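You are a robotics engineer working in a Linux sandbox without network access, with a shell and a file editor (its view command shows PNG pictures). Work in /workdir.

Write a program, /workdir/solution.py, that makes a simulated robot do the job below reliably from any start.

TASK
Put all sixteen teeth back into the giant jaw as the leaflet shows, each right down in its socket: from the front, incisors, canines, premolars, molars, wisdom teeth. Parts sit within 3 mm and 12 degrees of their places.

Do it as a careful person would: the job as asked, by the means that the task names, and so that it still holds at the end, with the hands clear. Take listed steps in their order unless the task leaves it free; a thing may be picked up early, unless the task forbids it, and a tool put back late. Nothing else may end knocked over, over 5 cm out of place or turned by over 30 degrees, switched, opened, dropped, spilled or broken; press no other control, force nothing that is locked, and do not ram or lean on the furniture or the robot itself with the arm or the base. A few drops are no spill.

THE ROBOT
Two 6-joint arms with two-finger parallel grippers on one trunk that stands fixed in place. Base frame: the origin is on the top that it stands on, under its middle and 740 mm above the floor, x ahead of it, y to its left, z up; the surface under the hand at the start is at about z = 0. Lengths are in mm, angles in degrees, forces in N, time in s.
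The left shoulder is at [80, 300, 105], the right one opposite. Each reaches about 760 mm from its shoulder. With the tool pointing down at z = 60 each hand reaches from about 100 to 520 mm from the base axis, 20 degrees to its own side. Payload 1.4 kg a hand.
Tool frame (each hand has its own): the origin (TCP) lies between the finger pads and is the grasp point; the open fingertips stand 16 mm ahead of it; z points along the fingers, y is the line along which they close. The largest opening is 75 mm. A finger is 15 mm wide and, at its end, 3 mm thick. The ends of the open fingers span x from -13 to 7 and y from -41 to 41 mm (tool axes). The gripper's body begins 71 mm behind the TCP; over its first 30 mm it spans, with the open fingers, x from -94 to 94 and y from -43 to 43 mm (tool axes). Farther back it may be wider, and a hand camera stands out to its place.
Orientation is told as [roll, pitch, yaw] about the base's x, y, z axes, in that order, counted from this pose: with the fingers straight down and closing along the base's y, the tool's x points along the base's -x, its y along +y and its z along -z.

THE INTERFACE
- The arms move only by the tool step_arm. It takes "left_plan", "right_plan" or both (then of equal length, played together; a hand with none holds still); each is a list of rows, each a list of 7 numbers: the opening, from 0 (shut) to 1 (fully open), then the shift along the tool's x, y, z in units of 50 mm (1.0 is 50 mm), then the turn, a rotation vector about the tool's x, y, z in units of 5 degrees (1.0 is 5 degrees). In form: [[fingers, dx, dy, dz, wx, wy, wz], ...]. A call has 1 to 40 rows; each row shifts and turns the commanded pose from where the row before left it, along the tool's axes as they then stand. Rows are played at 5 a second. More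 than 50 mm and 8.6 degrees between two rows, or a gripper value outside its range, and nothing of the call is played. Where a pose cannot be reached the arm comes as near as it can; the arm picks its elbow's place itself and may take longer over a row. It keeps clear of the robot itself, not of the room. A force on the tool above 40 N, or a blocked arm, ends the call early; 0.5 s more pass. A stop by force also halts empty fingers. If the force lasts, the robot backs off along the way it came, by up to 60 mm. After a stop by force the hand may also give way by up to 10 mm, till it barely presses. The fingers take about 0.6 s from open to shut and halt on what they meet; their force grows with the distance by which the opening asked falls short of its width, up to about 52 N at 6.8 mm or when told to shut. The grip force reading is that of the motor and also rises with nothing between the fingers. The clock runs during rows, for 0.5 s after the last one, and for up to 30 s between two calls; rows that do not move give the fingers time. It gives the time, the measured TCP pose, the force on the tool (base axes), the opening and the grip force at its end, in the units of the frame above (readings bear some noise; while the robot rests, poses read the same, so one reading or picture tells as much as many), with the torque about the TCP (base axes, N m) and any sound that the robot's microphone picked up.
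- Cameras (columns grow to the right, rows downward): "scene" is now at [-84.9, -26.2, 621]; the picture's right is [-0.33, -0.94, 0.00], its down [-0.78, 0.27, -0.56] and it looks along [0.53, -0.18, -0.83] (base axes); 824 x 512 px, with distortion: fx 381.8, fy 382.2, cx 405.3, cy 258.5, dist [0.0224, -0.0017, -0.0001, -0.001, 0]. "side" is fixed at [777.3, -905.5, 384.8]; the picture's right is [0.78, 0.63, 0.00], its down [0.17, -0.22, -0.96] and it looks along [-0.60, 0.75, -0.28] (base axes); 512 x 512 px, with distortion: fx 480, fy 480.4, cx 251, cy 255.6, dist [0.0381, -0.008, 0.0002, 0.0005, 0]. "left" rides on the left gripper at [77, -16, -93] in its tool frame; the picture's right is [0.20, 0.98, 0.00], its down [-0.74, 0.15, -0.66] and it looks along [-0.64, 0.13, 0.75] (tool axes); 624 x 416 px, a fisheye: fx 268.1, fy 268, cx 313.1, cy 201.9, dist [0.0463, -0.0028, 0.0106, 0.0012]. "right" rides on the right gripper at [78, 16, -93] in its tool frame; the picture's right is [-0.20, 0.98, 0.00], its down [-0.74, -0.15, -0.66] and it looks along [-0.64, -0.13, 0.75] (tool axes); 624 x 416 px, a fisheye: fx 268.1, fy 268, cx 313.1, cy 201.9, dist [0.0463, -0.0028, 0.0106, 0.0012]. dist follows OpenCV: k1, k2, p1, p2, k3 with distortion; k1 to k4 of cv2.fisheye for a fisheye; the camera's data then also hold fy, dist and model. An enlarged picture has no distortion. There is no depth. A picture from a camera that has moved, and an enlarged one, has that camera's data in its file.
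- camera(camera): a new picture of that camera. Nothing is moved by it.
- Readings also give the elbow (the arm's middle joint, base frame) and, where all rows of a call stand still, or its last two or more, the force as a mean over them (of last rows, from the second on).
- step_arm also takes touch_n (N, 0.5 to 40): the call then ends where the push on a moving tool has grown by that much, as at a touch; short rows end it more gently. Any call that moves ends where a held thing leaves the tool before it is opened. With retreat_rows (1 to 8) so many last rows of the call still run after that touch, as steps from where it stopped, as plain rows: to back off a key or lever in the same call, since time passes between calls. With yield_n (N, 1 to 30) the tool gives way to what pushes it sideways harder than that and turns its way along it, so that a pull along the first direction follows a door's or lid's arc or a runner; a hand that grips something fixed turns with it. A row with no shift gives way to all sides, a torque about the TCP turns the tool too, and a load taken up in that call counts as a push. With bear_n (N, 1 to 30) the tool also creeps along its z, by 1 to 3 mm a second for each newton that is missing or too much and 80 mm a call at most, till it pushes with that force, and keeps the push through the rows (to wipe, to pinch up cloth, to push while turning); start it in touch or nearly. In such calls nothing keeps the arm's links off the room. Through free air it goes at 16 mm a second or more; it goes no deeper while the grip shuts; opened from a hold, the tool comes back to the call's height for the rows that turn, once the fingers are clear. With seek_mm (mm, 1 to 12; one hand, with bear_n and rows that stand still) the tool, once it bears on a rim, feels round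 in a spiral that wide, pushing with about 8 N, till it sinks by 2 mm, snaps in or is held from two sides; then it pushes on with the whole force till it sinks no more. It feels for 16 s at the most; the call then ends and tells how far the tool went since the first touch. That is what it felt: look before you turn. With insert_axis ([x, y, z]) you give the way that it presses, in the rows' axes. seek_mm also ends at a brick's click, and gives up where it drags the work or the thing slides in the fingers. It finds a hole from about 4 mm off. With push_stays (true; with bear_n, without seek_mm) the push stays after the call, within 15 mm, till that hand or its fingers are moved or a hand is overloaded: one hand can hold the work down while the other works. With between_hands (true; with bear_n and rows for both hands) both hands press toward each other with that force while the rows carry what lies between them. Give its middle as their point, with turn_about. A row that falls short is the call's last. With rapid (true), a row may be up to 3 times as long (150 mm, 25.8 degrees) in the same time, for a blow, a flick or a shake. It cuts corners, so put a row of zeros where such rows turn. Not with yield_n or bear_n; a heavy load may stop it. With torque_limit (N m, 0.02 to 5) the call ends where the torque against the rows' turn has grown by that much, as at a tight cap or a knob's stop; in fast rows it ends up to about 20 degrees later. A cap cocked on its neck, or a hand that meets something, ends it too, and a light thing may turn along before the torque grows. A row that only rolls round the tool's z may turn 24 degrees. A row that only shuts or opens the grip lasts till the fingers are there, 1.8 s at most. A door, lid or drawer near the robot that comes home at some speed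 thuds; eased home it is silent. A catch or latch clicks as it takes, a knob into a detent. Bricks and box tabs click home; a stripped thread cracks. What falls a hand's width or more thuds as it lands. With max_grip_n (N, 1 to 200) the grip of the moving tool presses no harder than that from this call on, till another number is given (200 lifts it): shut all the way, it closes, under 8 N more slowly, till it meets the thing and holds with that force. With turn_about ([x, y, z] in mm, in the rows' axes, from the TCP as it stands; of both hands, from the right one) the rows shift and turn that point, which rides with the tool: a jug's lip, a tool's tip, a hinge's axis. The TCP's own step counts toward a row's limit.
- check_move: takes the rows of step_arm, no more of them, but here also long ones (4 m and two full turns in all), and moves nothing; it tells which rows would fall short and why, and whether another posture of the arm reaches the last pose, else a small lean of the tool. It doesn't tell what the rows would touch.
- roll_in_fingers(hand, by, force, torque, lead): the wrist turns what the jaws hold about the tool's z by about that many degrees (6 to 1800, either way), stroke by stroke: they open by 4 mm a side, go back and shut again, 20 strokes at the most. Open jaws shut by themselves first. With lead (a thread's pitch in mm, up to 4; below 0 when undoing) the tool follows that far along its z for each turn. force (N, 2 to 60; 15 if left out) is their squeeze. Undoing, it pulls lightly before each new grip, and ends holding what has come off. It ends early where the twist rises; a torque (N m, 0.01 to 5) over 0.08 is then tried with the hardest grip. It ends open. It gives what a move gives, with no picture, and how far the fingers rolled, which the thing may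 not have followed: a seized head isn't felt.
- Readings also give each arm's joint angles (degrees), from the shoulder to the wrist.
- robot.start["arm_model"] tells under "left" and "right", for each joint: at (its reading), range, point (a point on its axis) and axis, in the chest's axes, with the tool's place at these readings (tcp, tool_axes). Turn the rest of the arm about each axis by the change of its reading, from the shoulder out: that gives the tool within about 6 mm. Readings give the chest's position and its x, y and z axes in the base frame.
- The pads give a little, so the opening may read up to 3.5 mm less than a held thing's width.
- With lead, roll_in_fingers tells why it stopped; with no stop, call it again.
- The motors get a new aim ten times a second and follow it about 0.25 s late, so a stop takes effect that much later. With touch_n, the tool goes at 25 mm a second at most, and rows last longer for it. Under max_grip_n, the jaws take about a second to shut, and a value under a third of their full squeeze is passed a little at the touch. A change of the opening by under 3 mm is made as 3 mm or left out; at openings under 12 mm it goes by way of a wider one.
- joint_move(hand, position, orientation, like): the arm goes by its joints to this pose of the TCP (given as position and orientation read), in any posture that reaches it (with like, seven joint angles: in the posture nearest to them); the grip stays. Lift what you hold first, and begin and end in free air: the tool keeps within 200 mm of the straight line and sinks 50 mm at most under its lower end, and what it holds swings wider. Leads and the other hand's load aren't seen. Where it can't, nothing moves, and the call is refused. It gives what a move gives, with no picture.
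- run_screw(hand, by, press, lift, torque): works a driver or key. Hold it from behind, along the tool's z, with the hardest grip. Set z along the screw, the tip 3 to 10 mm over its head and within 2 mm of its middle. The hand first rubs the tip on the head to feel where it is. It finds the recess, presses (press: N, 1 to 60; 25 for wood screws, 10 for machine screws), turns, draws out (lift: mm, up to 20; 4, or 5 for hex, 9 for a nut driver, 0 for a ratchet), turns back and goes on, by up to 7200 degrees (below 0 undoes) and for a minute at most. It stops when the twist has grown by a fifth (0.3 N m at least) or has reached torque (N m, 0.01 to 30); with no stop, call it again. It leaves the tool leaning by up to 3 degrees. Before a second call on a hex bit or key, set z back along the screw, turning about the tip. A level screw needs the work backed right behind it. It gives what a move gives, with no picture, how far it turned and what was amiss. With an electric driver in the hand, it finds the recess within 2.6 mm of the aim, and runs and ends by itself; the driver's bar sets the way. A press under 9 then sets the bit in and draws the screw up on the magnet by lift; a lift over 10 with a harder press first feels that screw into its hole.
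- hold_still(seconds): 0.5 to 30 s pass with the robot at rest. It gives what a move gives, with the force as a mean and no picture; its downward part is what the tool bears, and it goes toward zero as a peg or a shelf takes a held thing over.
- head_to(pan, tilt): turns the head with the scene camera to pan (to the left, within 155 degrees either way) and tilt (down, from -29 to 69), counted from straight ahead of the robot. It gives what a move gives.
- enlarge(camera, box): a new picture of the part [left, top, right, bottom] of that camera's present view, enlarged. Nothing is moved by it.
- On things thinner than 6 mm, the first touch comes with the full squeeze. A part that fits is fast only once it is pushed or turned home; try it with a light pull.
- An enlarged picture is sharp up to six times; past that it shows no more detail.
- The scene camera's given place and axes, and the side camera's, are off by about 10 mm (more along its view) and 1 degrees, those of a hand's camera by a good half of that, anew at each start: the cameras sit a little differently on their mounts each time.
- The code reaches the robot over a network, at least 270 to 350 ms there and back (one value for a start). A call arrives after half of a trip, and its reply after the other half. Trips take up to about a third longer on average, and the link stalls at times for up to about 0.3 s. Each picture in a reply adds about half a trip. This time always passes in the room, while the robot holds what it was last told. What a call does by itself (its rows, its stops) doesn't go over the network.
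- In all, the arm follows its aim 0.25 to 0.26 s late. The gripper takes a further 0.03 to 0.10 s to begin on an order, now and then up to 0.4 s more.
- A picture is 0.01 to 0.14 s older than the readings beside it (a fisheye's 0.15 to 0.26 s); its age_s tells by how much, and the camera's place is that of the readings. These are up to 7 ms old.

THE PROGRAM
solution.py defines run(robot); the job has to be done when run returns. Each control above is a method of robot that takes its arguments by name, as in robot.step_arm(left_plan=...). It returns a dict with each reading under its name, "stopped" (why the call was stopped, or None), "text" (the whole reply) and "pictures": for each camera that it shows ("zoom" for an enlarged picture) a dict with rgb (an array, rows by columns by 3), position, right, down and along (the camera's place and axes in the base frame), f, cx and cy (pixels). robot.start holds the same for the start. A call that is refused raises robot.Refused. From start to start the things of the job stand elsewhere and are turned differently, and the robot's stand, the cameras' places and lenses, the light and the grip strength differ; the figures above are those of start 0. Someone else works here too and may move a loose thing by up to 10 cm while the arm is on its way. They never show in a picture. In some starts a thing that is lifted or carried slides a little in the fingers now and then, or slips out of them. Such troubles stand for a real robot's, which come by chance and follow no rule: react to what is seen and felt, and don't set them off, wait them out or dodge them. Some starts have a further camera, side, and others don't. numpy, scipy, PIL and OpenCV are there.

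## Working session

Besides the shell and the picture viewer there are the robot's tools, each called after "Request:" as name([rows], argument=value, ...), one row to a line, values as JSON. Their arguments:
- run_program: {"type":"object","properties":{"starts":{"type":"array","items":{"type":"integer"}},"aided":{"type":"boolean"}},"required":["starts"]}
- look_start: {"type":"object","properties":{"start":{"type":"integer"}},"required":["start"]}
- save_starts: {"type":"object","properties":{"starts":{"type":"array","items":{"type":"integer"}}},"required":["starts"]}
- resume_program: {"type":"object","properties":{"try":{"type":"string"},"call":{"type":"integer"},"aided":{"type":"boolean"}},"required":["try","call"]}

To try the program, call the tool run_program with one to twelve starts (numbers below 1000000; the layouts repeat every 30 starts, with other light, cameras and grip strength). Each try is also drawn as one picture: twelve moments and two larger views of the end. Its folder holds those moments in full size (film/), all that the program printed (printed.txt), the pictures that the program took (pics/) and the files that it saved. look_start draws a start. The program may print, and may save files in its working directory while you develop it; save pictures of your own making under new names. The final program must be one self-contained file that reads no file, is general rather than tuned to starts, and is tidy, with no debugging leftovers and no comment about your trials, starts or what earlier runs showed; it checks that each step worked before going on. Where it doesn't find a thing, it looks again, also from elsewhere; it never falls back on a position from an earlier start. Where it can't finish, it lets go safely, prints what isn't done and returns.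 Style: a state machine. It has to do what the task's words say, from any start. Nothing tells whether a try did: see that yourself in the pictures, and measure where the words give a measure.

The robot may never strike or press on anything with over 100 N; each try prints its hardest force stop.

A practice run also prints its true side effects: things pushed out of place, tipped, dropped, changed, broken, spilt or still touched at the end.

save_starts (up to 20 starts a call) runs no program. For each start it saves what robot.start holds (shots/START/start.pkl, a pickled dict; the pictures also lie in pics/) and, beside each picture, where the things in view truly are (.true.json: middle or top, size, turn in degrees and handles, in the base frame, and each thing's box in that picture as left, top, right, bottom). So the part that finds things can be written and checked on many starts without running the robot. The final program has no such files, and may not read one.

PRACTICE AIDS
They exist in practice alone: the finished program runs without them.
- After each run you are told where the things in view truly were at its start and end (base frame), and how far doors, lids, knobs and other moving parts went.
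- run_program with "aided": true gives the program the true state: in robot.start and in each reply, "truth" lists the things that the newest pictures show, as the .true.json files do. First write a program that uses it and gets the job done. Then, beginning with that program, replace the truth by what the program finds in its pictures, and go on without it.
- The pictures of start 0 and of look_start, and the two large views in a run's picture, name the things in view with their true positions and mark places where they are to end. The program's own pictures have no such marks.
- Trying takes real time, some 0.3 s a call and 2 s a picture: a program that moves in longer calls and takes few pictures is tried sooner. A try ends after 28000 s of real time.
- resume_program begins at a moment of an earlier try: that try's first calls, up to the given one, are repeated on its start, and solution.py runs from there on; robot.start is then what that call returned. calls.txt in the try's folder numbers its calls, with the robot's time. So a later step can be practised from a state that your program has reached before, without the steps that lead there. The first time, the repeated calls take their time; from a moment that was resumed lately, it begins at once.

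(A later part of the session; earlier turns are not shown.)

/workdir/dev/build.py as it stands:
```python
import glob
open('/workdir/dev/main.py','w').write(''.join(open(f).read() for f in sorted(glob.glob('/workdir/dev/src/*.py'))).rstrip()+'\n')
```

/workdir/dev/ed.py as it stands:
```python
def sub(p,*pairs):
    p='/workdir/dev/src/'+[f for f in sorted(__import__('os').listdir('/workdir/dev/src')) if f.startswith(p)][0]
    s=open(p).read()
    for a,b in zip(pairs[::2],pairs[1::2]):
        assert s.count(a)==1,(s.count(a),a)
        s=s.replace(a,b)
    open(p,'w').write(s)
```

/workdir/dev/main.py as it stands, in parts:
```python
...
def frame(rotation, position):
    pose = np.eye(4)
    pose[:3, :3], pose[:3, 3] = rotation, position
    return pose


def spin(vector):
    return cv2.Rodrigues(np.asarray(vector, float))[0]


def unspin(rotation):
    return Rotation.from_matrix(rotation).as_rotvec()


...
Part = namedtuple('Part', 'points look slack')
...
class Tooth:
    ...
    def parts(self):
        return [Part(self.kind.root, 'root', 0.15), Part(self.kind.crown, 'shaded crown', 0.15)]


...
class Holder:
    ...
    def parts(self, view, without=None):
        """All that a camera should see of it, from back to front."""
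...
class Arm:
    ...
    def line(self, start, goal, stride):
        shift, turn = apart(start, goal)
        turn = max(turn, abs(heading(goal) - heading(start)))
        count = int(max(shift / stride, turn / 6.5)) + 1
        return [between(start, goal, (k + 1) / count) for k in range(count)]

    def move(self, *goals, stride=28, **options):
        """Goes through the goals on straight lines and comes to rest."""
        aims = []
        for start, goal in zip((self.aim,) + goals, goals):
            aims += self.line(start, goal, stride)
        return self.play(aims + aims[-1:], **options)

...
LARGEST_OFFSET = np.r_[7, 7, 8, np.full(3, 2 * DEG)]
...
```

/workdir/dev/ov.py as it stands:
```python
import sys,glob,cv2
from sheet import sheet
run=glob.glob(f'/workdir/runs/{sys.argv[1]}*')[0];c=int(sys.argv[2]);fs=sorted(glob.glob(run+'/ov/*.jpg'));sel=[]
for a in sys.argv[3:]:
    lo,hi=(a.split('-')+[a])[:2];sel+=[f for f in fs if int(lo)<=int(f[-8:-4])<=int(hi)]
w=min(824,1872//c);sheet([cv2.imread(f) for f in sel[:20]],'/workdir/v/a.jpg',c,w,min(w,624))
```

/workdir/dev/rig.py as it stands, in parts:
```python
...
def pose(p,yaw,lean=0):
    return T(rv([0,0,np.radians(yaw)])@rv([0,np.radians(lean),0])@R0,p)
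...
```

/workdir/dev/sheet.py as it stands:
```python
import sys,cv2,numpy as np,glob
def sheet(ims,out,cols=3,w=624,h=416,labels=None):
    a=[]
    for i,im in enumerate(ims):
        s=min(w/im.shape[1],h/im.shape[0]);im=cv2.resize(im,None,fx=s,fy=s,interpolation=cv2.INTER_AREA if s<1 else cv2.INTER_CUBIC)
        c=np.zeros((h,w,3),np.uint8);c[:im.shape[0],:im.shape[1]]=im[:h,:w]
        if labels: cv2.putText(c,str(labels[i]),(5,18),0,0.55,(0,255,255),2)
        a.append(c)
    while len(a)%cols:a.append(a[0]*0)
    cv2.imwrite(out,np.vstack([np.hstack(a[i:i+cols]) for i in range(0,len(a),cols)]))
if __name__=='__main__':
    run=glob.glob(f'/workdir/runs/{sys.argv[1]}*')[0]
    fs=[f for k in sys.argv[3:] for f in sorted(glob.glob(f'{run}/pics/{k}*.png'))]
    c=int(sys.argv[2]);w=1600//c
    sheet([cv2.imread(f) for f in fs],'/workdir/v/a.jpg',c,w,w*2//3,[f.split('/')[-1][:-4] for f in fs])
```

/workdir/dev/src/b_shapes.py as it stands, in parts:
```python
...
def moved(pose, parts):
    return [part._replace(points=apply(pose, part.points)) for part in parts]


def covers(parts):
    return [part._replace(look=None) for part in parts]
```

View /workdir/v/a.jpg

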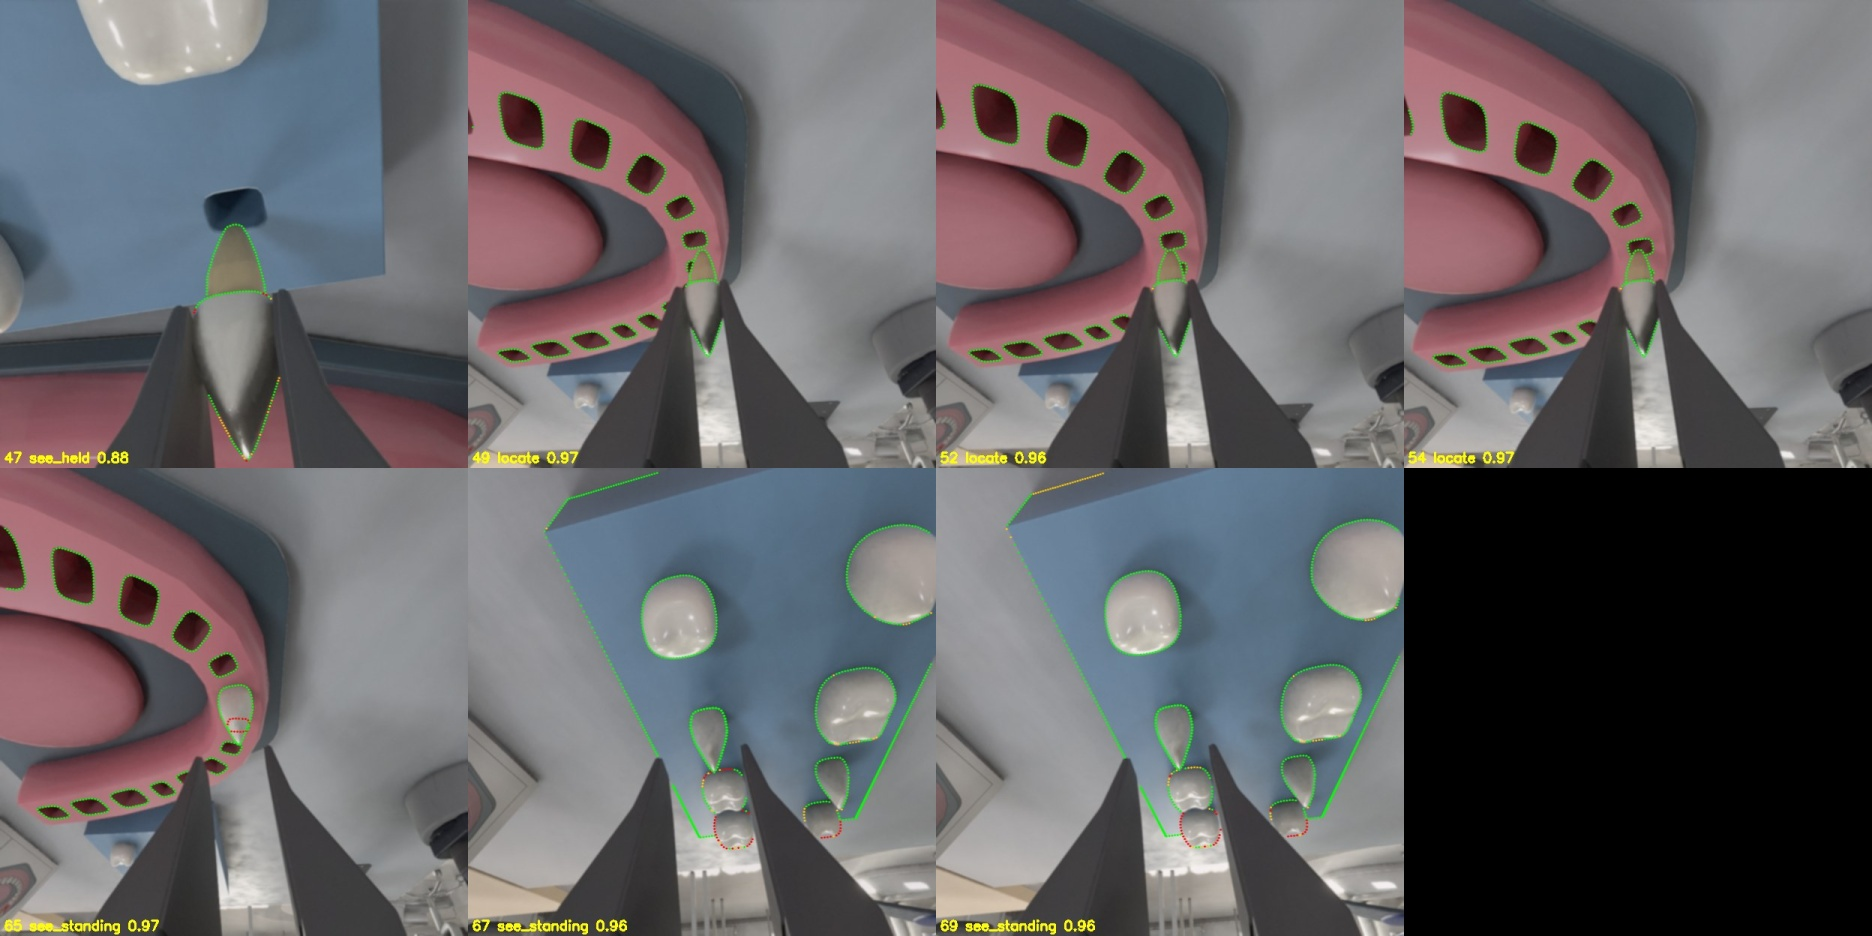

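```bash
cd /workdir/dev; python - <<'EOF'
from ed import sub
sub('h','TOUCH = 6','TOUCH = 14')
sub('e','''        for point in self.line(self.pose, goal, reach) + [goal] * tries:
            aim = frame(spin(offset[3:]) @ point[:3, :3], point[:3, 3] + offset[:3])
            stopped = self.move(aim, stride=4, **options)
            if stopped:
                return stopped
            error = np.r_[point[:3, 3] - self.pose[:3, 3], unspin(point[:3, :3] @ self.pose[:3, :3].T)]
            offset = np.clip(offset + error * [0.9, 0.9, 0.9, 0.5, 0.5, 0.5], -LARGEST_OFFSET, LARGEST_OFFSET)
            if point is goal and np.linalg.norm(error[:3]) < tolerance:
                break
''','''        for point in self.line(self.pose, goal, reach)[:-1] + [goal] * (tries + 1):
            aim = frame(spin(offset[3:]) @ point[:3, :3], point[:3, 3] + offset[:3])
            stopped = self.move(aim, stride=4, **options)
            if stopped:
                return stopped
            error = np.r_[point[:3, 3] - self.pose[:3, 3], unspin(point[:3, :3] @ self.pose[:3, :3].T)]
            offset = np.clip(offset + error * [0.8, 0.8, 0.7, 0.5, 0.5, 0.5], -LARGEST_OFFSET, LARGEST_OFFSET)
            if point is goal and np.linalg.norm(error[:3]) < tolerance:
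                break
''','tolerance=0.7','tolerance=0.9')
sub('d','''            if tooth is not without:
                parts += moved(tooth.pose, [Part(tooth.kind.crown, 'crown', 0.3)] if tooth.site else covers(tooth.parts()))
''','''            sure = tooth.site and tooth is not without
            parts += moved(tooth.pose, [Part(tooth.kind.crown, 'crown', 0.3)] if sure else covers(tooth.parts()))
''')
sub('h','tolerance=0.5, reach=6','tolerance=0.7, reach=6')
EOF
python build.py; cat > rep.sh <<'EOF'
#!/bin/bash
# short report
for r in "$@"; do for d in /workdir/runs/$r*; do echo "## $d"; grep -E "choose|check ->|STOP st|Stopped|END|Traceback|Error|SOUND|grasp ->|align ->" $d/printed.txt | cut -c1-200; done; done
EOF
chmod +x rep.sh
```

```text
(no output)
```

Request:
run_program(starts=[0], aided=true)

```text
start 0: the program ran to its end; ended at 1149 s after 690 calls; force stops 0; side effects: gj wisdom0 is still touched; picture: runs/010_start0/film.png
truly, at the start (base frame, mm): premolar tooth middle [287.0, 196.0, 32.0], turned -90.0 degrees; incisor tooth middle [287.0, 140.0, 34.0], turned -90.0 degrees; molar tooth middle [287.0, 84.0, 31.0], turned -90.0 degrees; canine tooth middle [287.0, 28.0, 37.0], turned -90.0 degrees; molar tooth middle [353.0, 196.0, 31.0], turned -90.0 degrees; wisdom tooth middle [353.0, 140.0, 30.0], turned -90.0 degrees; incisor tooth middle [353.0, 84.0, 34.0], turned -90.0 degrees; premolar tooth middle [353.0, 28.0, 32.0], turned -90.0 degrees; incisor tooth middle [287.0, -348.0, 34.0], turned -90.0 degrees; molar tooth middle [287.0, -404.0, 31.0], turned -90.0 degrees; premolar tooth middle [287.0, -460.0, 32.0], turned -90.0 degrees; incisor tooth middle [287.0, -516.0, 34.0], turned -90.0 degrees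; wisdom tooth middle [353.0, -348.0, 30.0], turned -90.0 degrees; premolar tooth middle [353.0, -404.0, 32.0], turned -90.0 degrees; canine tooth middle [353.0, -460.0, 37.0], turned -90.0 degrees; molar tooth middle [353.0, -516.0, 31.0], turned -90.0 degrees
truly, at the end (base frame, mm): premolar tooth middle [280.0, -91.0, 46.0], turned -158.0 degrees; incisor tooth middle [228.0, -131.0, 48.0], turned -113.0 degrees; molar tooth middle [309.0, -82.0, 45.0], turned -165.0 degrees; canine tooth middle [240.0, -115.0, 51.0], turned -136.0 degrees; molar tooth middle [343.0, -72.0, 45.0], turned -167.0 degrees; wisdom tooth middle [175.0, -581.0, 121.0], turned 134.0 degrees; incisor tooth middle [223.0, -150.0, 48.0], turned -97.0 degrees; premolar tooth middle [259.0, -102.0, 46.0], turned -152.0 degrees; incisor tooth middle [223.0, -170.0, 48.0], turned -83.0 degrees; molar tooth middle [308.0, -239.0, 45.0], turned -16.0 degrees; premolar tooth middle [280.0, -229.0, 46.0], turned -22.0 degrees; incisor tooth middle [228.0, -189.0, 48.0], turned -66.0 degrees; wisdom tooth middle [376.0, -254.0, 44.0], turned -6.0 degrees; premolar tooth middle [258.0, -219.0, 46.0], turned -28.0 degrees; canine tooth middle [240.0, -206.0, 51.0], turned -44.0 degrees; molar tooth middle [343.0, -248.0, 45.0], turned -15.0 degrees
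.1s
[ 679 1130.9]    locate: sup 0.41 n 198 d [ 0.87 -1.76  1.37 -0.16 -0.07  0.03] sd [1.3 1.2 1.2 0.3 0.3 0.3] -> [0.2 0.1 0.3 0.2 0.2 0.1] 0.1s
[ 680 1132.9]       play r 2 pos [ 349.6 -354.2   98. ] lag [-3.   3.5  1.3] F [-0.2, -0.1, 0.5] w 25.2 20.8 
[ 680 1132.9]     glide 1 calls, off [-0.5  0.9 -0.7] 0.6 
[ 681 1134.5]       play r 4 pos [ 350.3 -354.5   89.5] lag [-2.9  4.1  2.1] F [0.5, -0.6, 0.3] w 25.2 21.2 
[ 681 1134.5]     glide 1 calls, off [0.2 0.6 0.8] 0.3 
[ 682 1134.5]    see_held: sup 0.80 n 72 d [-0.07  0.05 -0.1  -0.29 -0.1  -0.03] sd [0.8 0.5 0.7 1.8 3.  1.8] -> [0.3 0.1 0.3 0.4 0.5 1.3] 0.1s
[ 682 1134.5]    locate: sup 0.44 n 206 d [ 0.44 -1.06  0.02 -0.04  0.01  0.08] sd [1.2 1.2 1.2 0.3 0.3 0.3] -> [0.2 0.1 0.4 0.2 0.2 0.1] 0.1s
[ 683 1136.5]       play r 2 pos [ 350.  -354.1   87.5] lag [-2.   3.8  0.7] F [0.5, -0.4, 0.5] w 25.2 21.5 
[ 683 1136.5]     glide 1 calls, off [ 0.1  1.1 -1.3] 0.2 
[ 684 1136.5]    see_held: sup 0.78 n 72 d [-0.02 -0.   -0.07  0.02 -0.1  -0.15] sd [0.8 0.5 0.7 1.8 3.  1.8] -> [0.3 0.1 0.3 0.5 0.5 1.3] 0.1s
[ 684 1136.5]    locate: sup 0.41 n 208 d [ 0.9  -0.62  1.4  -0.19  0.13  0.13] sd [1.2 1.2 1.2 0.3 0.3 0.3] -> [0.2 0.1 0.3 0.2 0.2 0.1] 0.1s
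[ 685 1138.5]       play r 2 pos [ 350.  -354.2   87.7] lag [-1.5  4.  -0.2] F [0.2, -0.5, -0.1] w 25.2 21.6 
[ 685 1138.5]     glide 1 calls, off [ 0.1  1.1 -1.1] 0.1 
[ 686 1138.5]    see_held: sup 0.78 n 72 d [-0.04  0.02 -0.02 -0.12  0.04  0.02] sd [0.8 0.5 0.7 1.8 3.  1.8] -> [0.3 0.1 0.3 0.5 0.5 1.3] 0.1s
[ 686 1138.5]    locate: sup 0.43 n 208 d [ 0.48 -0.37  0.46  0.    0.03  0.17] sd [1.2 1.2 1.2 0.3 0.3 0.3] -> [0.2 0.1 0.4 0.2 0.2 0.1] 0.1s
[ 687 1140.4]       play r 2 pos [ 349.5 -354.7   88.5] lag [-1.4  3.8 -0.2] F [1.4, -1.0, 0.6] w 25.2 21.3 
[ 687 1140.4]     glide 1 calls, off [-0.4  0.6 -0.4] 0.2 
[ 688 1140.4]    see_held: sup 0.80 n 72 d [-0.02  0.01  0.01 -0.05  0.09  0.09] sd [0.8 0.5 0.7 1.8 3.  1.8] -> [0.3 0.1 0.3 0.5 0.5 1.3] 0.1s
[ 688 1140.4]    locate: sup 0.45 n 208 d [ 0.43 -0.99  0.42 -0.02  0.03  0.13] sd [1.2 1.2 1.2 0.3 0.3 0.3] -> [0.2 0.1 0.4 0.2 0.2 0.1] 0.1s
[ 689 1142.3]       play r 2 pos [ 349.1 -354.5   89.9] lag [-1.4  3.5  1. ] F [2.5, -0.2, 0.0] w 25.2 21.7 
[ 689 1142.3]     glide 1 calls, off [-0.7  0.8  1. ] 0.1 
Stopped: could not align
[ 690 1148.4]       play r 26 pos [ 167.5 -586.6  149.3] lag [-2.5  3.4 -0.7] F [-1.8, 3.5, -1.1] w 25.2 21.3 
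[ 690 1148.4] finish -> None 0.0s 
[ 690 1148.4] END real 986
```

```bash
cd /workdir/dev; ./rep.sh 010 | sed 's/the force on the tool.*//' | cut -c1-190; grep -E "locate|see_" ../runs/010*/printed.txt | awk '{for(i=1;i<=NF;i++) if($i=="sup" && $(i+1)<0.72) print}' | cut -c1-150
```

```text
## /workdir/runs/010_start0
[  30   69.6] calibrate -> choose 3.1s [([295.9, -160.6, 47.2], np.float64(-0.8)), ([320.2, 110.9, 33.0], np.float64(-0.1)), ([313.8, -432.3, 32.8], np.float64(-0.9))][array([-1.1, -0.4,  0.
[  30   69.6] choose -> approach 0.0s =========== incisor [ 282. -348.   33.] -> [ 218. -169.   47.] right turn 180 lean 10
[  46   95.1] grasp -> carry 0.2s held vs plan [-0.7  -0.07  0.73 -0.58 -0.79 -0.7 ] w 16.0 TRUE incis [288.0, -348.0, 66.0] yaw -90.0 tilt 0 foot 39.0
[  50  100.8] align -> insert 0.3s held vs plan [-0.99 -0.1   0.63 -0.53 -0.93 -1.16] w 16.0 TRUE incis [222.0, -168.0, 79.0] yaw -83.0 tilt 1 foot 52.0 off [-1.68  0.51 30.27  0.18  0.12 -0
[  63  119.3] check -> choose 0.2s seat [ 0.3   0.57  0.04 -0.38  0.09  0.22] TRUE incis [223.0, -170.0, 48.0] yaw -83.0 tilt 0 foot 21.0
[  63  119.3] choose -> approach 0.0s =========== incisor [354.  82.  33.] -> [ 220. -151.   47.] right turn 180 lean 10
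[  77  141.1] grasp -> carry 0.1s held vs plan [ 0.18 -0.14  0.38 -0.35 -0.34  0.03] w 15.9 TRUE incis [353.0, 84.0, 67.0] yaw -90.0 tilt 0 foot 40.0
[  84  152.6] align -> insert 0.3s held vs plan [-0.11 -0.2   0.18 -0.2  -0.76 -0.34] w 15.9 TRUE incis [224.0, -151.0, 79.0] yaw -97.0 tilt 1 foot 52.0 off [ 0.22  1.62 30.85  0.35  0.07 -0
[  95  168.6] check -> choose 0.3s seat [ 0.03  0.54  0.42 -0.05  0.15  0.39] TRUE incis [223.0, -150.0, 48.0] yaw -97.0 tilt 0 foot 21.0
[  95  168.6] choose -> approach 0.0s =========== incisor [ 282. -519.   33.] -> [ 227. -188.   47.] right turn -0 lean 10
[ 109  194.6] grasp -> carry 0.1s held vs plan [-0.78  0.06  1.62 -0.09  0.7   0.3 ] w 16.0 TRUE incis [286.0, -516.0, 65.0] yaw -90.0 tilt 0 foot 38.0
[ 115  205.3] align -> insert 0.5s held vs plan [-0.59  0.13  1.43  0.19  1.29 -0.08] w 16.0 TRUE incis [227.0, -188.0, 79.0] yaw -66.0 tilt 1 foot 51.0 off [-0.68 -0.11 30.09  0.37  0.68 -0
[ 126  221.2] check -> choose 0.3s seat [-0.04  0.26  0.51  0.28  0.03 -0.  ] TRUE incis [228.0, -189.0, 48.0] yaw -66.0 tilt 0 foot 21.0
[ 126  221.2] choose -> approach 0.0s =========== incisor [288. 141.  34.] -> [ 227. -130.   47.] right turn 180 lean 15
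[ 139  245.5] grasp -> carry 0.1s held vs plan [ 0.81 -0.06 -1.7  -0.32 -1.45  0.28] w 15.6 TRUE incis [286.0, 141.0, 68.0] yaw -89.0 tilt 0 foot 41.0
[ 146  257.2] align -> insert 0.5s held vs plan [ 1.2  -0.09 -1.5  -0.33 -2.88  0.99] w 15.6 TRUE incis [227.0, -133.0, 78.0] yaw -113.0 tilt 1 foot 51.0 off [ 1.3   0.41 30.13  0.02 -1.46  
[ 158  274.8] check -> choose 0.3s seat [ 0.12  0.25  0.43  0.13  0.03 -0.15] TRUE incis [228.0, -131.0, 48.0] yaw -113.0 tilt 0 foot 21.0
[ 158  274.8] choose -> approach 0.0s =========== canine [ 349. -463.   32.] -> [ 238. -205.   47.] right turn -0 lean 10
[ 176  305.8] grasp -> carry 0.2s held vs plan [-0.06 -0.02  0.7  -0.41  1.02  0.07] w 21.0 TRUE canin [352.0, -460.0, 69.0] yaw -90.0 tilt 0 foot 39.0
[ 183  317.6] align -> insert 0.6s held vs plan [-0.17  0.12  0.91 -0.41  0.75  0.22] w 21.0 TRUE canin [239.0, -204.0, 81.0] yaw -44.0 tilt 1 foot 51.0 off [-0.78  0.52 29.59  0.21  0.03  0
[ 196  336.4] check -> choose 0.3s seat [ 0.12 -0.41  0.46  0.24 -0.39  0.  ] TRUE canin [240.0, -206.0, 51.0] yaw -44.0 tilt 0 foot 21.0
[ 196  336.4] choose -> approach 0.0s =========== canine [286.  30.  34.] -> [ 239. -114.   48.] right turn 180 lean 10
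[ 214  366.1] grasp -> carry 0.2s held vs plan [ 0.95 -0.14  0.28 -0.18 -0.78 -0.5 ] w 21.0 TRUE canin [288.0, 28.0, 70.0] yaw -90.0 tilt 0 foot 40.0
[ 222  378.5] align -> insert 0.5s held vs plan [ 0.59 -0.23  0.12 -0.26 -0.02 -0.5 ] w 21.0 TRUE canin [241.0, -115.0, 82.0] yaw -138.0 tilt 1 foot 52.0 off [-0.36  0.88 31.04 -0.19  0.71 -
[ 238  402.4] check -> choose 0.3s seat [ 0.17  0.43 -0.16  0.1   0.42  0.98] TRUE canin [240.0, -115.0, 51.0] yaw -136.0 tilt 0 foot 21.0
[ 238  402.4] choose -> approach 0.0s =========== premolar [ 349. -407.   32.] -> [ 257. -218.   47.] right turn -0 lean 10
[ 252  427.2] grasp -> carry 0.2s held vs plan [ 0.18  0.07  1.47 -0.03  0.68  0.13] w 23.0 TRUE premo [352.0, -404.0, 64.0] yaw -90.0 tilt 0 foot 39.0
[ 259  439.1] align -> insert 0.7s held vs plan [ 0.5   0.15  1.35  0.28 -0.88 -0.1 ] w 23.0 TRUE premo [258.0, -218.0, 78.0] yaw -28.0 tilt 0 foot 53.0 off [-0.36  0.53 31.31  0.38 -0.82  0
[ 273  458.8] check -> choose 0.3s seat [-0.07 -0.09  0.12  0.43  0.04 -0.3 ] TRUE premo [258.0, -219.0, 46.0] yaw -28.0 tilt 0 foot 21.0
[ 273  458.8] choose -> approach 0.0s =========== premolar [353.  29.  34.] -> [ 258. -101.   47.] right turn 180 lean 10
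[ 290  486.3] grasp -> carry 0.2s held vs plan [ 0.92 -0.1  -2.16 -0.17 -0.41  0.4 ] w 23.0 TRUE premo [355.0, 28.0, 65.0] yaw -90.0 tilt 0 foot 40.0
[ 297  497.9] align -> insert 0.6s held vs plan [ 0.68 -0.16 -2.23 -0.52  0.04  0.24] w 23.0 TRUE premo [260.0, -103.0, 78.0] yaw -152.0 tilt 1 foot 53.0 off [-0.45  1.82 31.79 -0.32  0.66 -
[ 310  516.7] check -> choose 0.3s seat [ 0.06  0.52 -0.02 -0.68 -0.02  0.02] TRUE premo [259.0, -102.0, 46.0] yaw -152.0 tilt 0 foot 21.0
[ 310  516.7] choose -> approach 0.0s =========== premolar [ 282. -462.   32.] -> [ 278. -229.   47.] right turn -0 lean 10
[ 325  542.3] grasp -> carry 0.2s held vs plan [-0.77 -0.01  1.   -0.33  0.51  0.16] w 23.0 TRUE premo [286.0, -460.0, 64.0] yaw -90.0 tilt 0 foot 39.0
[ 331  552.4] align -> insert 0.6s held vs plan [-0.37  0.08  0.54  0.01  0.17  0.53] w 23.0 TRUE premo [279.0, -229.0, 77.0] yaw -22.0 tilt 1 foot 52.0 off [-0.7  -0.23 30.35 -0.02 -0.34  0
[ 345  572.3] check -> choose 0.3s seat [-0.17 -0.17  0.07  0.59 -0.35 -1.08] TRUE premo [280.0, -229.0, 46.0] yaw -22.0 tilt 0 foot 21.0
[ 345  572.3] choose -> approach 0.2s =========== premolar [288. 197.  34.] -> [353.  28.  34.] left turn -0 lean 20
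[ 362  603.6] grasp -> carry 0.2s held vs plan [-0.43 -0.1   1.44  0.25  1.26 -0.54] w 23.0 TRUE premo [287.0, 196.0, 64.0] yaw -91.0 tilt 0 foot 39.0
[ 366  609.4] align -> insert 0.4s held vs plan [-0.36 -0.03  1.39  0.41  1.12 -1.16] w 23.0 TRUE premo [353.0, 29.0, 62.0] yaw -91.0 tilt 1 foot 37.0 off [ 0.26 -0.68 29.55  0.13 -0.08 -0.6
[ 380  629.1] check -> choose 0.2s seat [ 0.84 -0.58 -0.34  0.52 -0.31  0.45] TRUE premo [353.0, 28.0, 32.0] yaw -90.0 tilt 0 foot 7.0
[ 380  629.1] choose -> approach 0.0s =========== premolar [352.  27.  34.] -> [280. -91.  47.] right turn 180 lean 10
[ 397  662.3] grasp -> carry 0.2s held vs plan [-0.48 -0.07  0.47 -0.05 -0.54  0.02] w 23.0 TRUE premo [355.0, 29.0, 67.0] yaw -90.0 tilt 0 foot 42.0
[ 404  673.7] align -> insert 0.7s held vs plan [-0.71 -0.17  0.22 -0.16 -0.15 -0.02] w 23.0 TRUE premo [281.0, -93.0, 77.0] yaw -158.0 tilt 1 foot 52.0 off [-0.49  1.88 30.94  0.32  0.58  0
[ 417  692.9] check -> choose 0.3s seat [ 0.07  0.31  0.22 -0.47  0.08 -0.09] TRUE premo [280.0, -91.0, 46.0] yaw -158.0 tilt 0 foot 21.0
[ 417  692.9] choose -> approach 0.0s =========== molar [ 283. -406.   32.] -> [ 306. -239.   47.] right turn -0 lean 10
[ 434  720.8] grasp -> carry 0.2s held vs plan [-0.8   0.06  0.17 -0.14  1.51  0.91] w 29.0 TRUE molar [287.0, -402.0, 63.0] yaw -90.0 tilt 0 foot 39.0
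[ 441  732.6] align -> insert 0.7s held vs plan [-1.26  0.09  0.77  0.55  1.18  0.98] w 29.0 TRUE molar [308.0, -237.0, 76.0] yaw -16.0 tilt 1 foot 52.0 off [-0.73  1.77 31.13  0.46  0.58  0
[ 453  750.3] check -> choose 0.3s seat [-0.07 -0.13  0.51  0.01 -0.19 -0.06] TRUE molar [308.0, -239.0, 45.0] yaw -16.0 tilt 0 foot 21.0
[ 453  750.3] choose -> approach 0.0s =========== molar [288.  85.  34.] -> [308. -82.  47.] right turn 180 lean 10
[ 470  777.9] grasp -> carry 0.2s held vs plan [-0.31 -0.18  1.   -0.45 -0.73 -0.23] w 29.0 TRUE molar [288.0, 85.0, 68.0] yaw -90.0 tilt 0 foot 44.0
[ 477  790.2] align -> insert 0.7s held vs plan [-0.3  -0.23  1.04 -0.83 -0.77 -0.09] w 29.0 TRUE molar [309.0, -83.0, 74.0] yaw -162.0 tilt 1 foot 50.0 off [-0.08  1.45 29.24 -0.14  0.08 -0
[ 491  810.5] check -> choose 0.3s seat [-0.03  0.25  0.65 -0.36 -0.04 -1.53] TRUE molar [309.0, -82.0, 45.0] yaw -165.0 tilt 0 foot 21.0
[ 491  810.5] choose -> approach 0.0s =========== molar [ 348. -519.   32.] -> [ 341. -248.   47.] right turn -0 lean 10
[ 505  834.1] grasp -> carry 0.2s held vs plan [-0.62  0.1   1.64 -0.22  1.39  0.08] w 29.0 TRUE molar [352.0, -516.0, 61.0] yaw -90.0 tilt 0 foot 37.0
[ 511  844.8] align -> insert 0.7s held vs plan [-0.42  0.14  1.46 -0.01  1.32  0.01] w 29.0 TRUE molar [344.0, -246.0, 76.0] yaw -10.0 tilt 1 foot 51.0 off [ 0.11  1.87 30.26  0.23  0.33  0
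[ 523  862.6] check -> choose 0.3s seat [-0.02 -0.09  0.34  0.37 -0.   -2.32] TRUE molar [343.0, -248.0, 45.0] yaw -15.0 tilt 0 foot 21.0
[ 523  862.6] choose -> approach 0.1s =========== molar [354. 196.  35.] -> [287.  84.  34.] left turn -0 lean 20
[ 538  891.5] grasp -> carry 0.2s held vs plan [-2.1  -0.08  1.58  0.21  1.62  0.34] w 29.0 TRUE molar [351.0, 196.0, 63.0] yaw -91.0 tilt 0 foot 38.0
[ 542  897.2] align -> insert 0.7s held vs plan [-2.77 -0.21  2.42  0.33  2.22 -0.75] w 29.0 TRUE molar [287.0, 84.0, 62.0] yaw -91.0 tilt 2 foot 37.0 off [ 0.22  0.59 31.5   0.01  0.23 -0.8
[ 556  918.4] check -> choose 0.5s seat [ 0.48  0.51  0.29 -0.31  0.56  1.84] TRUE molar [287.0, 84.0, 31.0] yaw -88.0 tilt 0 foot 7.0
[ 556  918.4] choose -> approach 0.0s =========== molar [286.  85.  34.] -> [341. -72.  47.] right turn 180 lean 10
[ 573  952.5] grasp -> carry 0.2s held vs plan [ 0.25 -0.16 -0.52 -0.33 -0.76 -0.02] w 29.0 TRUE molar [288.0, 84.0, 65.0] yaw -88.0 tilt 0 foot 41.0
[ 580  964.3] align -> insert 0.6s held vs plan [ 0.47 -0.22 -0.24 -0.66 -0.78 -0.21] w 29.0 TRUE molar [343.0, -74.0, 76.0] yaw -167.0 tilt 1 foot 51.0 off [ 0.97  1.27 30.66 -0.19  0.25 -0
[ 593  984.2] check -> choose 0.3s seat [ 0.08 -0.4   0.41  0.23  0.07  0.5 ] TRUE molar [343.0, -72.0, 45.0] yaw -167.0 tilt 0 foot 21.0
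[ 593  984.2] choose -> approach 0.1s =========== wisdom tooth [ 350. -349.   32.] -> [ 373. -253.   46.] right turn -0 lean 20
[ 610 1011.5] grasp -> carry 0.2s held vs plan [-0.19 -0.01  1.36 -0.38  1.47  0.41] w 26.0 TRUE wisdo [353.0, -348.0, 62.0] yaw -90.0 tilt 0 foot 39.0
[ 619 1025.5] align -> insert 0.9s held vs plan [-0.2   0.1   1.97  0.03  4.21 -0.28] w 26.0 TRUE wisdo [374.0, -255.0, 69.0] yaw -7.0 tilt 3 foot 46.0 off [-1.08 -1.41 25.51  0.    1.55 -0.
[ 631 1042.6] check -> choose 0.2s seat [-0.23 -0.23  0.32  0.15 -0.42 -0.15] TRUE wisdo [376.0, -254.0, 44.0] yaw -6.0 tilt 0 foot 21.0
[ 631 1042.6] choose -> approach 0.2s =========== wisdom tooth [352. 141.  34.] -> [285.  85.  34.] left turn -0 lean 10
[ 645 1070.2] grasp -> carry 0.1s held vs plan [-1.4  -0.11  2.11  0.2   1.46  0.27] w 26.0 TRUE wisdo [352.0, 140.0, 60.0] yaw -90.0 tilt 0 foot 37.0
[ 649 1075.5] align -> insert 0.6s held vs plan [-1.54 -0.08  2.4   0.23  1.72  0.28] w 26.0 TRUE wisdo [286.0, 84.0, 61.0] yaw -91.0 tilt 2 foot 37.0 off [ 0.54 -0.14 30.6   0.23 -0.18 -0.1
[ 660 1091.3] check -> choose 0.4s seat [ 0.28 -0.12 -1.01 -0.22  0.26  0.26] TRUE wisdo [285.0, 84.0, 29.0] yaw -92.0 tilt 7 foot 4.0
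[ 660 1091.3] choose -> approach 0.3s =========== wisdom tooth [285.  85.  33.] -> [ 349. -349.   32.] right turn 180 lean 10
[ 677 1125.3] grasp -> carry 0.2s held vs plan [-0.08 -0.96 -4.72 -6.89 -1.15  0.06] w 25.7 TRUE wisdo [287.0, 84.0, 62.0] yaw -92.0 tilt 7 foot 37.0
Stopped: could not align
[ 690 1148.4] END real 986
[ 101  181.6]    see_standing: sup 0.64 n 58 d [ 0.09 -0.09 -0.08 -0.11  0.03  0.02] sd [1.  1.  0.5 1.  1.  3. ] -> [0.4 0.2 0.4 0.8 1.  2.3] 0.1s
[ 238  402.4]    see_standing: sup 0.70 n 43 d [ 0.17  0.43 -0.16  0.1   0.42  0.98] sd [0.7 0.7 4.  1.5 1.5 3. ] -> [0.6 0.2 0.8 1.  1.2 2.6] 0.1s
[ 259  439.1]    see_held: sup 0.71 n 62 d [ 0.2   0.03 -0.1   0.29 -0.87 -0.11] sd [0.9 0.5 0.7 1.8 3.  1.8] -> [0.4 0.1 0.4 0.5 0.7 1.4] 0.1s
[ 273  458.8]    see_standing: sup 0.62 n 42 d [-0.07 -0.09  0.12  0.43  0.04 -0.3 ] sd [0.7 0.7 4.  1.5 1.5 3. ] -> [0.6 0.2 0.6 1.2 1.4 2.5] 0.1s
[ 279  469.9]    locate: sup 0.71 n 483 d [ 1.7  -0.94 -0.05  0.01  0.04 -0.17] sd [0.5 0.5 0.6 0.2 0.2 0.2] -> [0.1 0.2 0.2 0.1 0.1 0.1] 0.0s
[ 345  572.3]    see_standing: sup 0.67 n 42 d [-0.17 -0.17  0.07  0.59 -0.35 -1.08] sd [0.7 0.7 4.  1.5 1.5 3. ] -> [0.7 0.2 0.7 1.2 1.4 2.3] 0.1s
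[ 364  607.1]    locate: sup 0.67 n 177 d [ 0.97 -0.41  1.03 -0.01  0.04 -0.03] sd [1.4 1.2 1.5 0.3 0.3 0.3] -> [0.2 0.2 0.4 0.2 0.2 0.1] 0.1s
[ 366  609.4]    locate: sup 0.70 n 173 d [-0.11  0.11 -0.08  0.07  0.11  0.01] sd [0.5 0.4 0.5 0.2 0.2 0.2] -> [0.1 0.2 0.3 0.2 0.2 0.1] 0.0s
[ 380  629.1]    locate: sup 0.70 n 147 d [1.1  0.58 0.3  0.03 0.04 0.06] sd [0.8 0.7 0.8 0.2 0.2 0.2] -> [0.2 0.2 0.3 0.2 0.2 0.1] 0.1s
[ 387  647.0]    locate: sup 0.71 n 491 d [ 1.64 -0.97 -0.24 -0.02  0.04 -0.16] sd [0.5 0.5 0.6 0.2 0.2 0.2] -> [0.1 0.2 0.2 0.1 0.1 0.1] 0.0s
[ 455  756.0]    locate: sup 0.71 n 500 d [-0.58  0.25  0.75  0.15  0.01 -0.05] sd [1.1 1.1 1.1 0.3 0.3 0.3] -> [0.1 0.1 0.1 0.1 0.2 0.1] 0.3s
[ 493  816.1]    locate: sup 0.59 n 192 d [ 0.7   0.64  0.47  0.05 -0.08 -0.27] sd [1.2 1.1 1.2 0.3 0.3 0.3] -> [0.2 0.1 0.4 0.2 0.2 0.1] 0.1s
[ 497  821.2]    locate: sup 0.55 n 194 d [ 0.14 -0.18 -0.71 -0.2  -0.01 -0.1 ] sd [0.5 0.5 0.6 0.2 0.2 0.2] -> [0.2 0.2 0.3 0.2 0.2 0.1] 0.0s
[ 523  862.6]    see_standing: sup 0.69 n 57 d [-0.02 -0.09  0.34  0.37 -0.   -2.32] sd [0.7 0.7 4.  1.5 1.5 3. ] -> [0.6 0.2 0.5 1.3 1.4 1.4] 0.1s
[ 619 1025.5]    see_held: sup 0.61 n 76 d [-0.02  0.   -0.05  0.1   0.64 -0.29] sd [0.8 0.5 0.7 1.8 3.  1.8] -> [0.4 0.1 0.3 0.6 0.9 1.4] 0.1s
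[ 634 1053.4]    locate: sup 0.69 n 588 d [-0.23  0.37  0.11  0.12 -0.1  -0.11] sd [1.2 1.2 1.1 0.3 0.3 0.3] -> [0.1 0.1 0.1 0.1 0.1 0.1] 0.2s
[ 637 1057.3]    locate: sup 0.69 n 586 d [ 0.36  0.39 -0.08  0.04 -0.01  0.04] sd [0.5 0.5 0.5 0.2 0.2 0.1] -> [0.1 0.1 0.1 0.1 0.1 0.1] 0.0s
[ 679 1130.9]    locate: sup 0.41 n 198 d [ 0.87 -1.76  1.37 -0.16 -0.07  0.03] sd [1.3 1.2 1.2 0.3 0.3 0.3] -> [0.2 0.1 0.3 0.2 0.2 0.1] 0.1s
[ 682 1134.5]    locate: sup 0.44 n 206 d [ 0.44 -1.06  0.02 -0.04  0.01  0.08] sd [1.2 1.2 1.2 0.3 0.3 0.3] -> [0.2 0.1 0.4 0.2 0.2 0.1] 0.1s
[ 684 1136.5]    locate: sup 0.41 n 208 d [ 0.9  -0.62  1.4  -0.19  0.13  0.13] sd [1.2 1.2 1.2 0.3 0.3 0.3] -> [0.2 0.1 0.3 0.2 0.2 0.1] 0.1s
[ 686 1138.5]    locate: sup 0.43 n 208 d [ 0.48 -0.37  0.46  0.    0.03  0.17] sd [1.2 1.2 1.2 0.3 0.3 0.3] -> [0.2 0.1 0.4 0.2 0.2 0.1] 0.1s
[ 688 1140.4]    locate: sup 0.45 n 208 d [ 0.43 -0.99  0.42 -0.02  0.03  0.13] sd [1.2 1.2 1.2 0.3 0.3 0.3] -> [0.2 0.1 0.4 0.2 0.2 0.1] 0.1s
```

```bash
cd /workdir/dev; python ov.py 010 4 238 273 279 364 493 497 523 612-631 660 662-668 679
```

```text
(no output)
```

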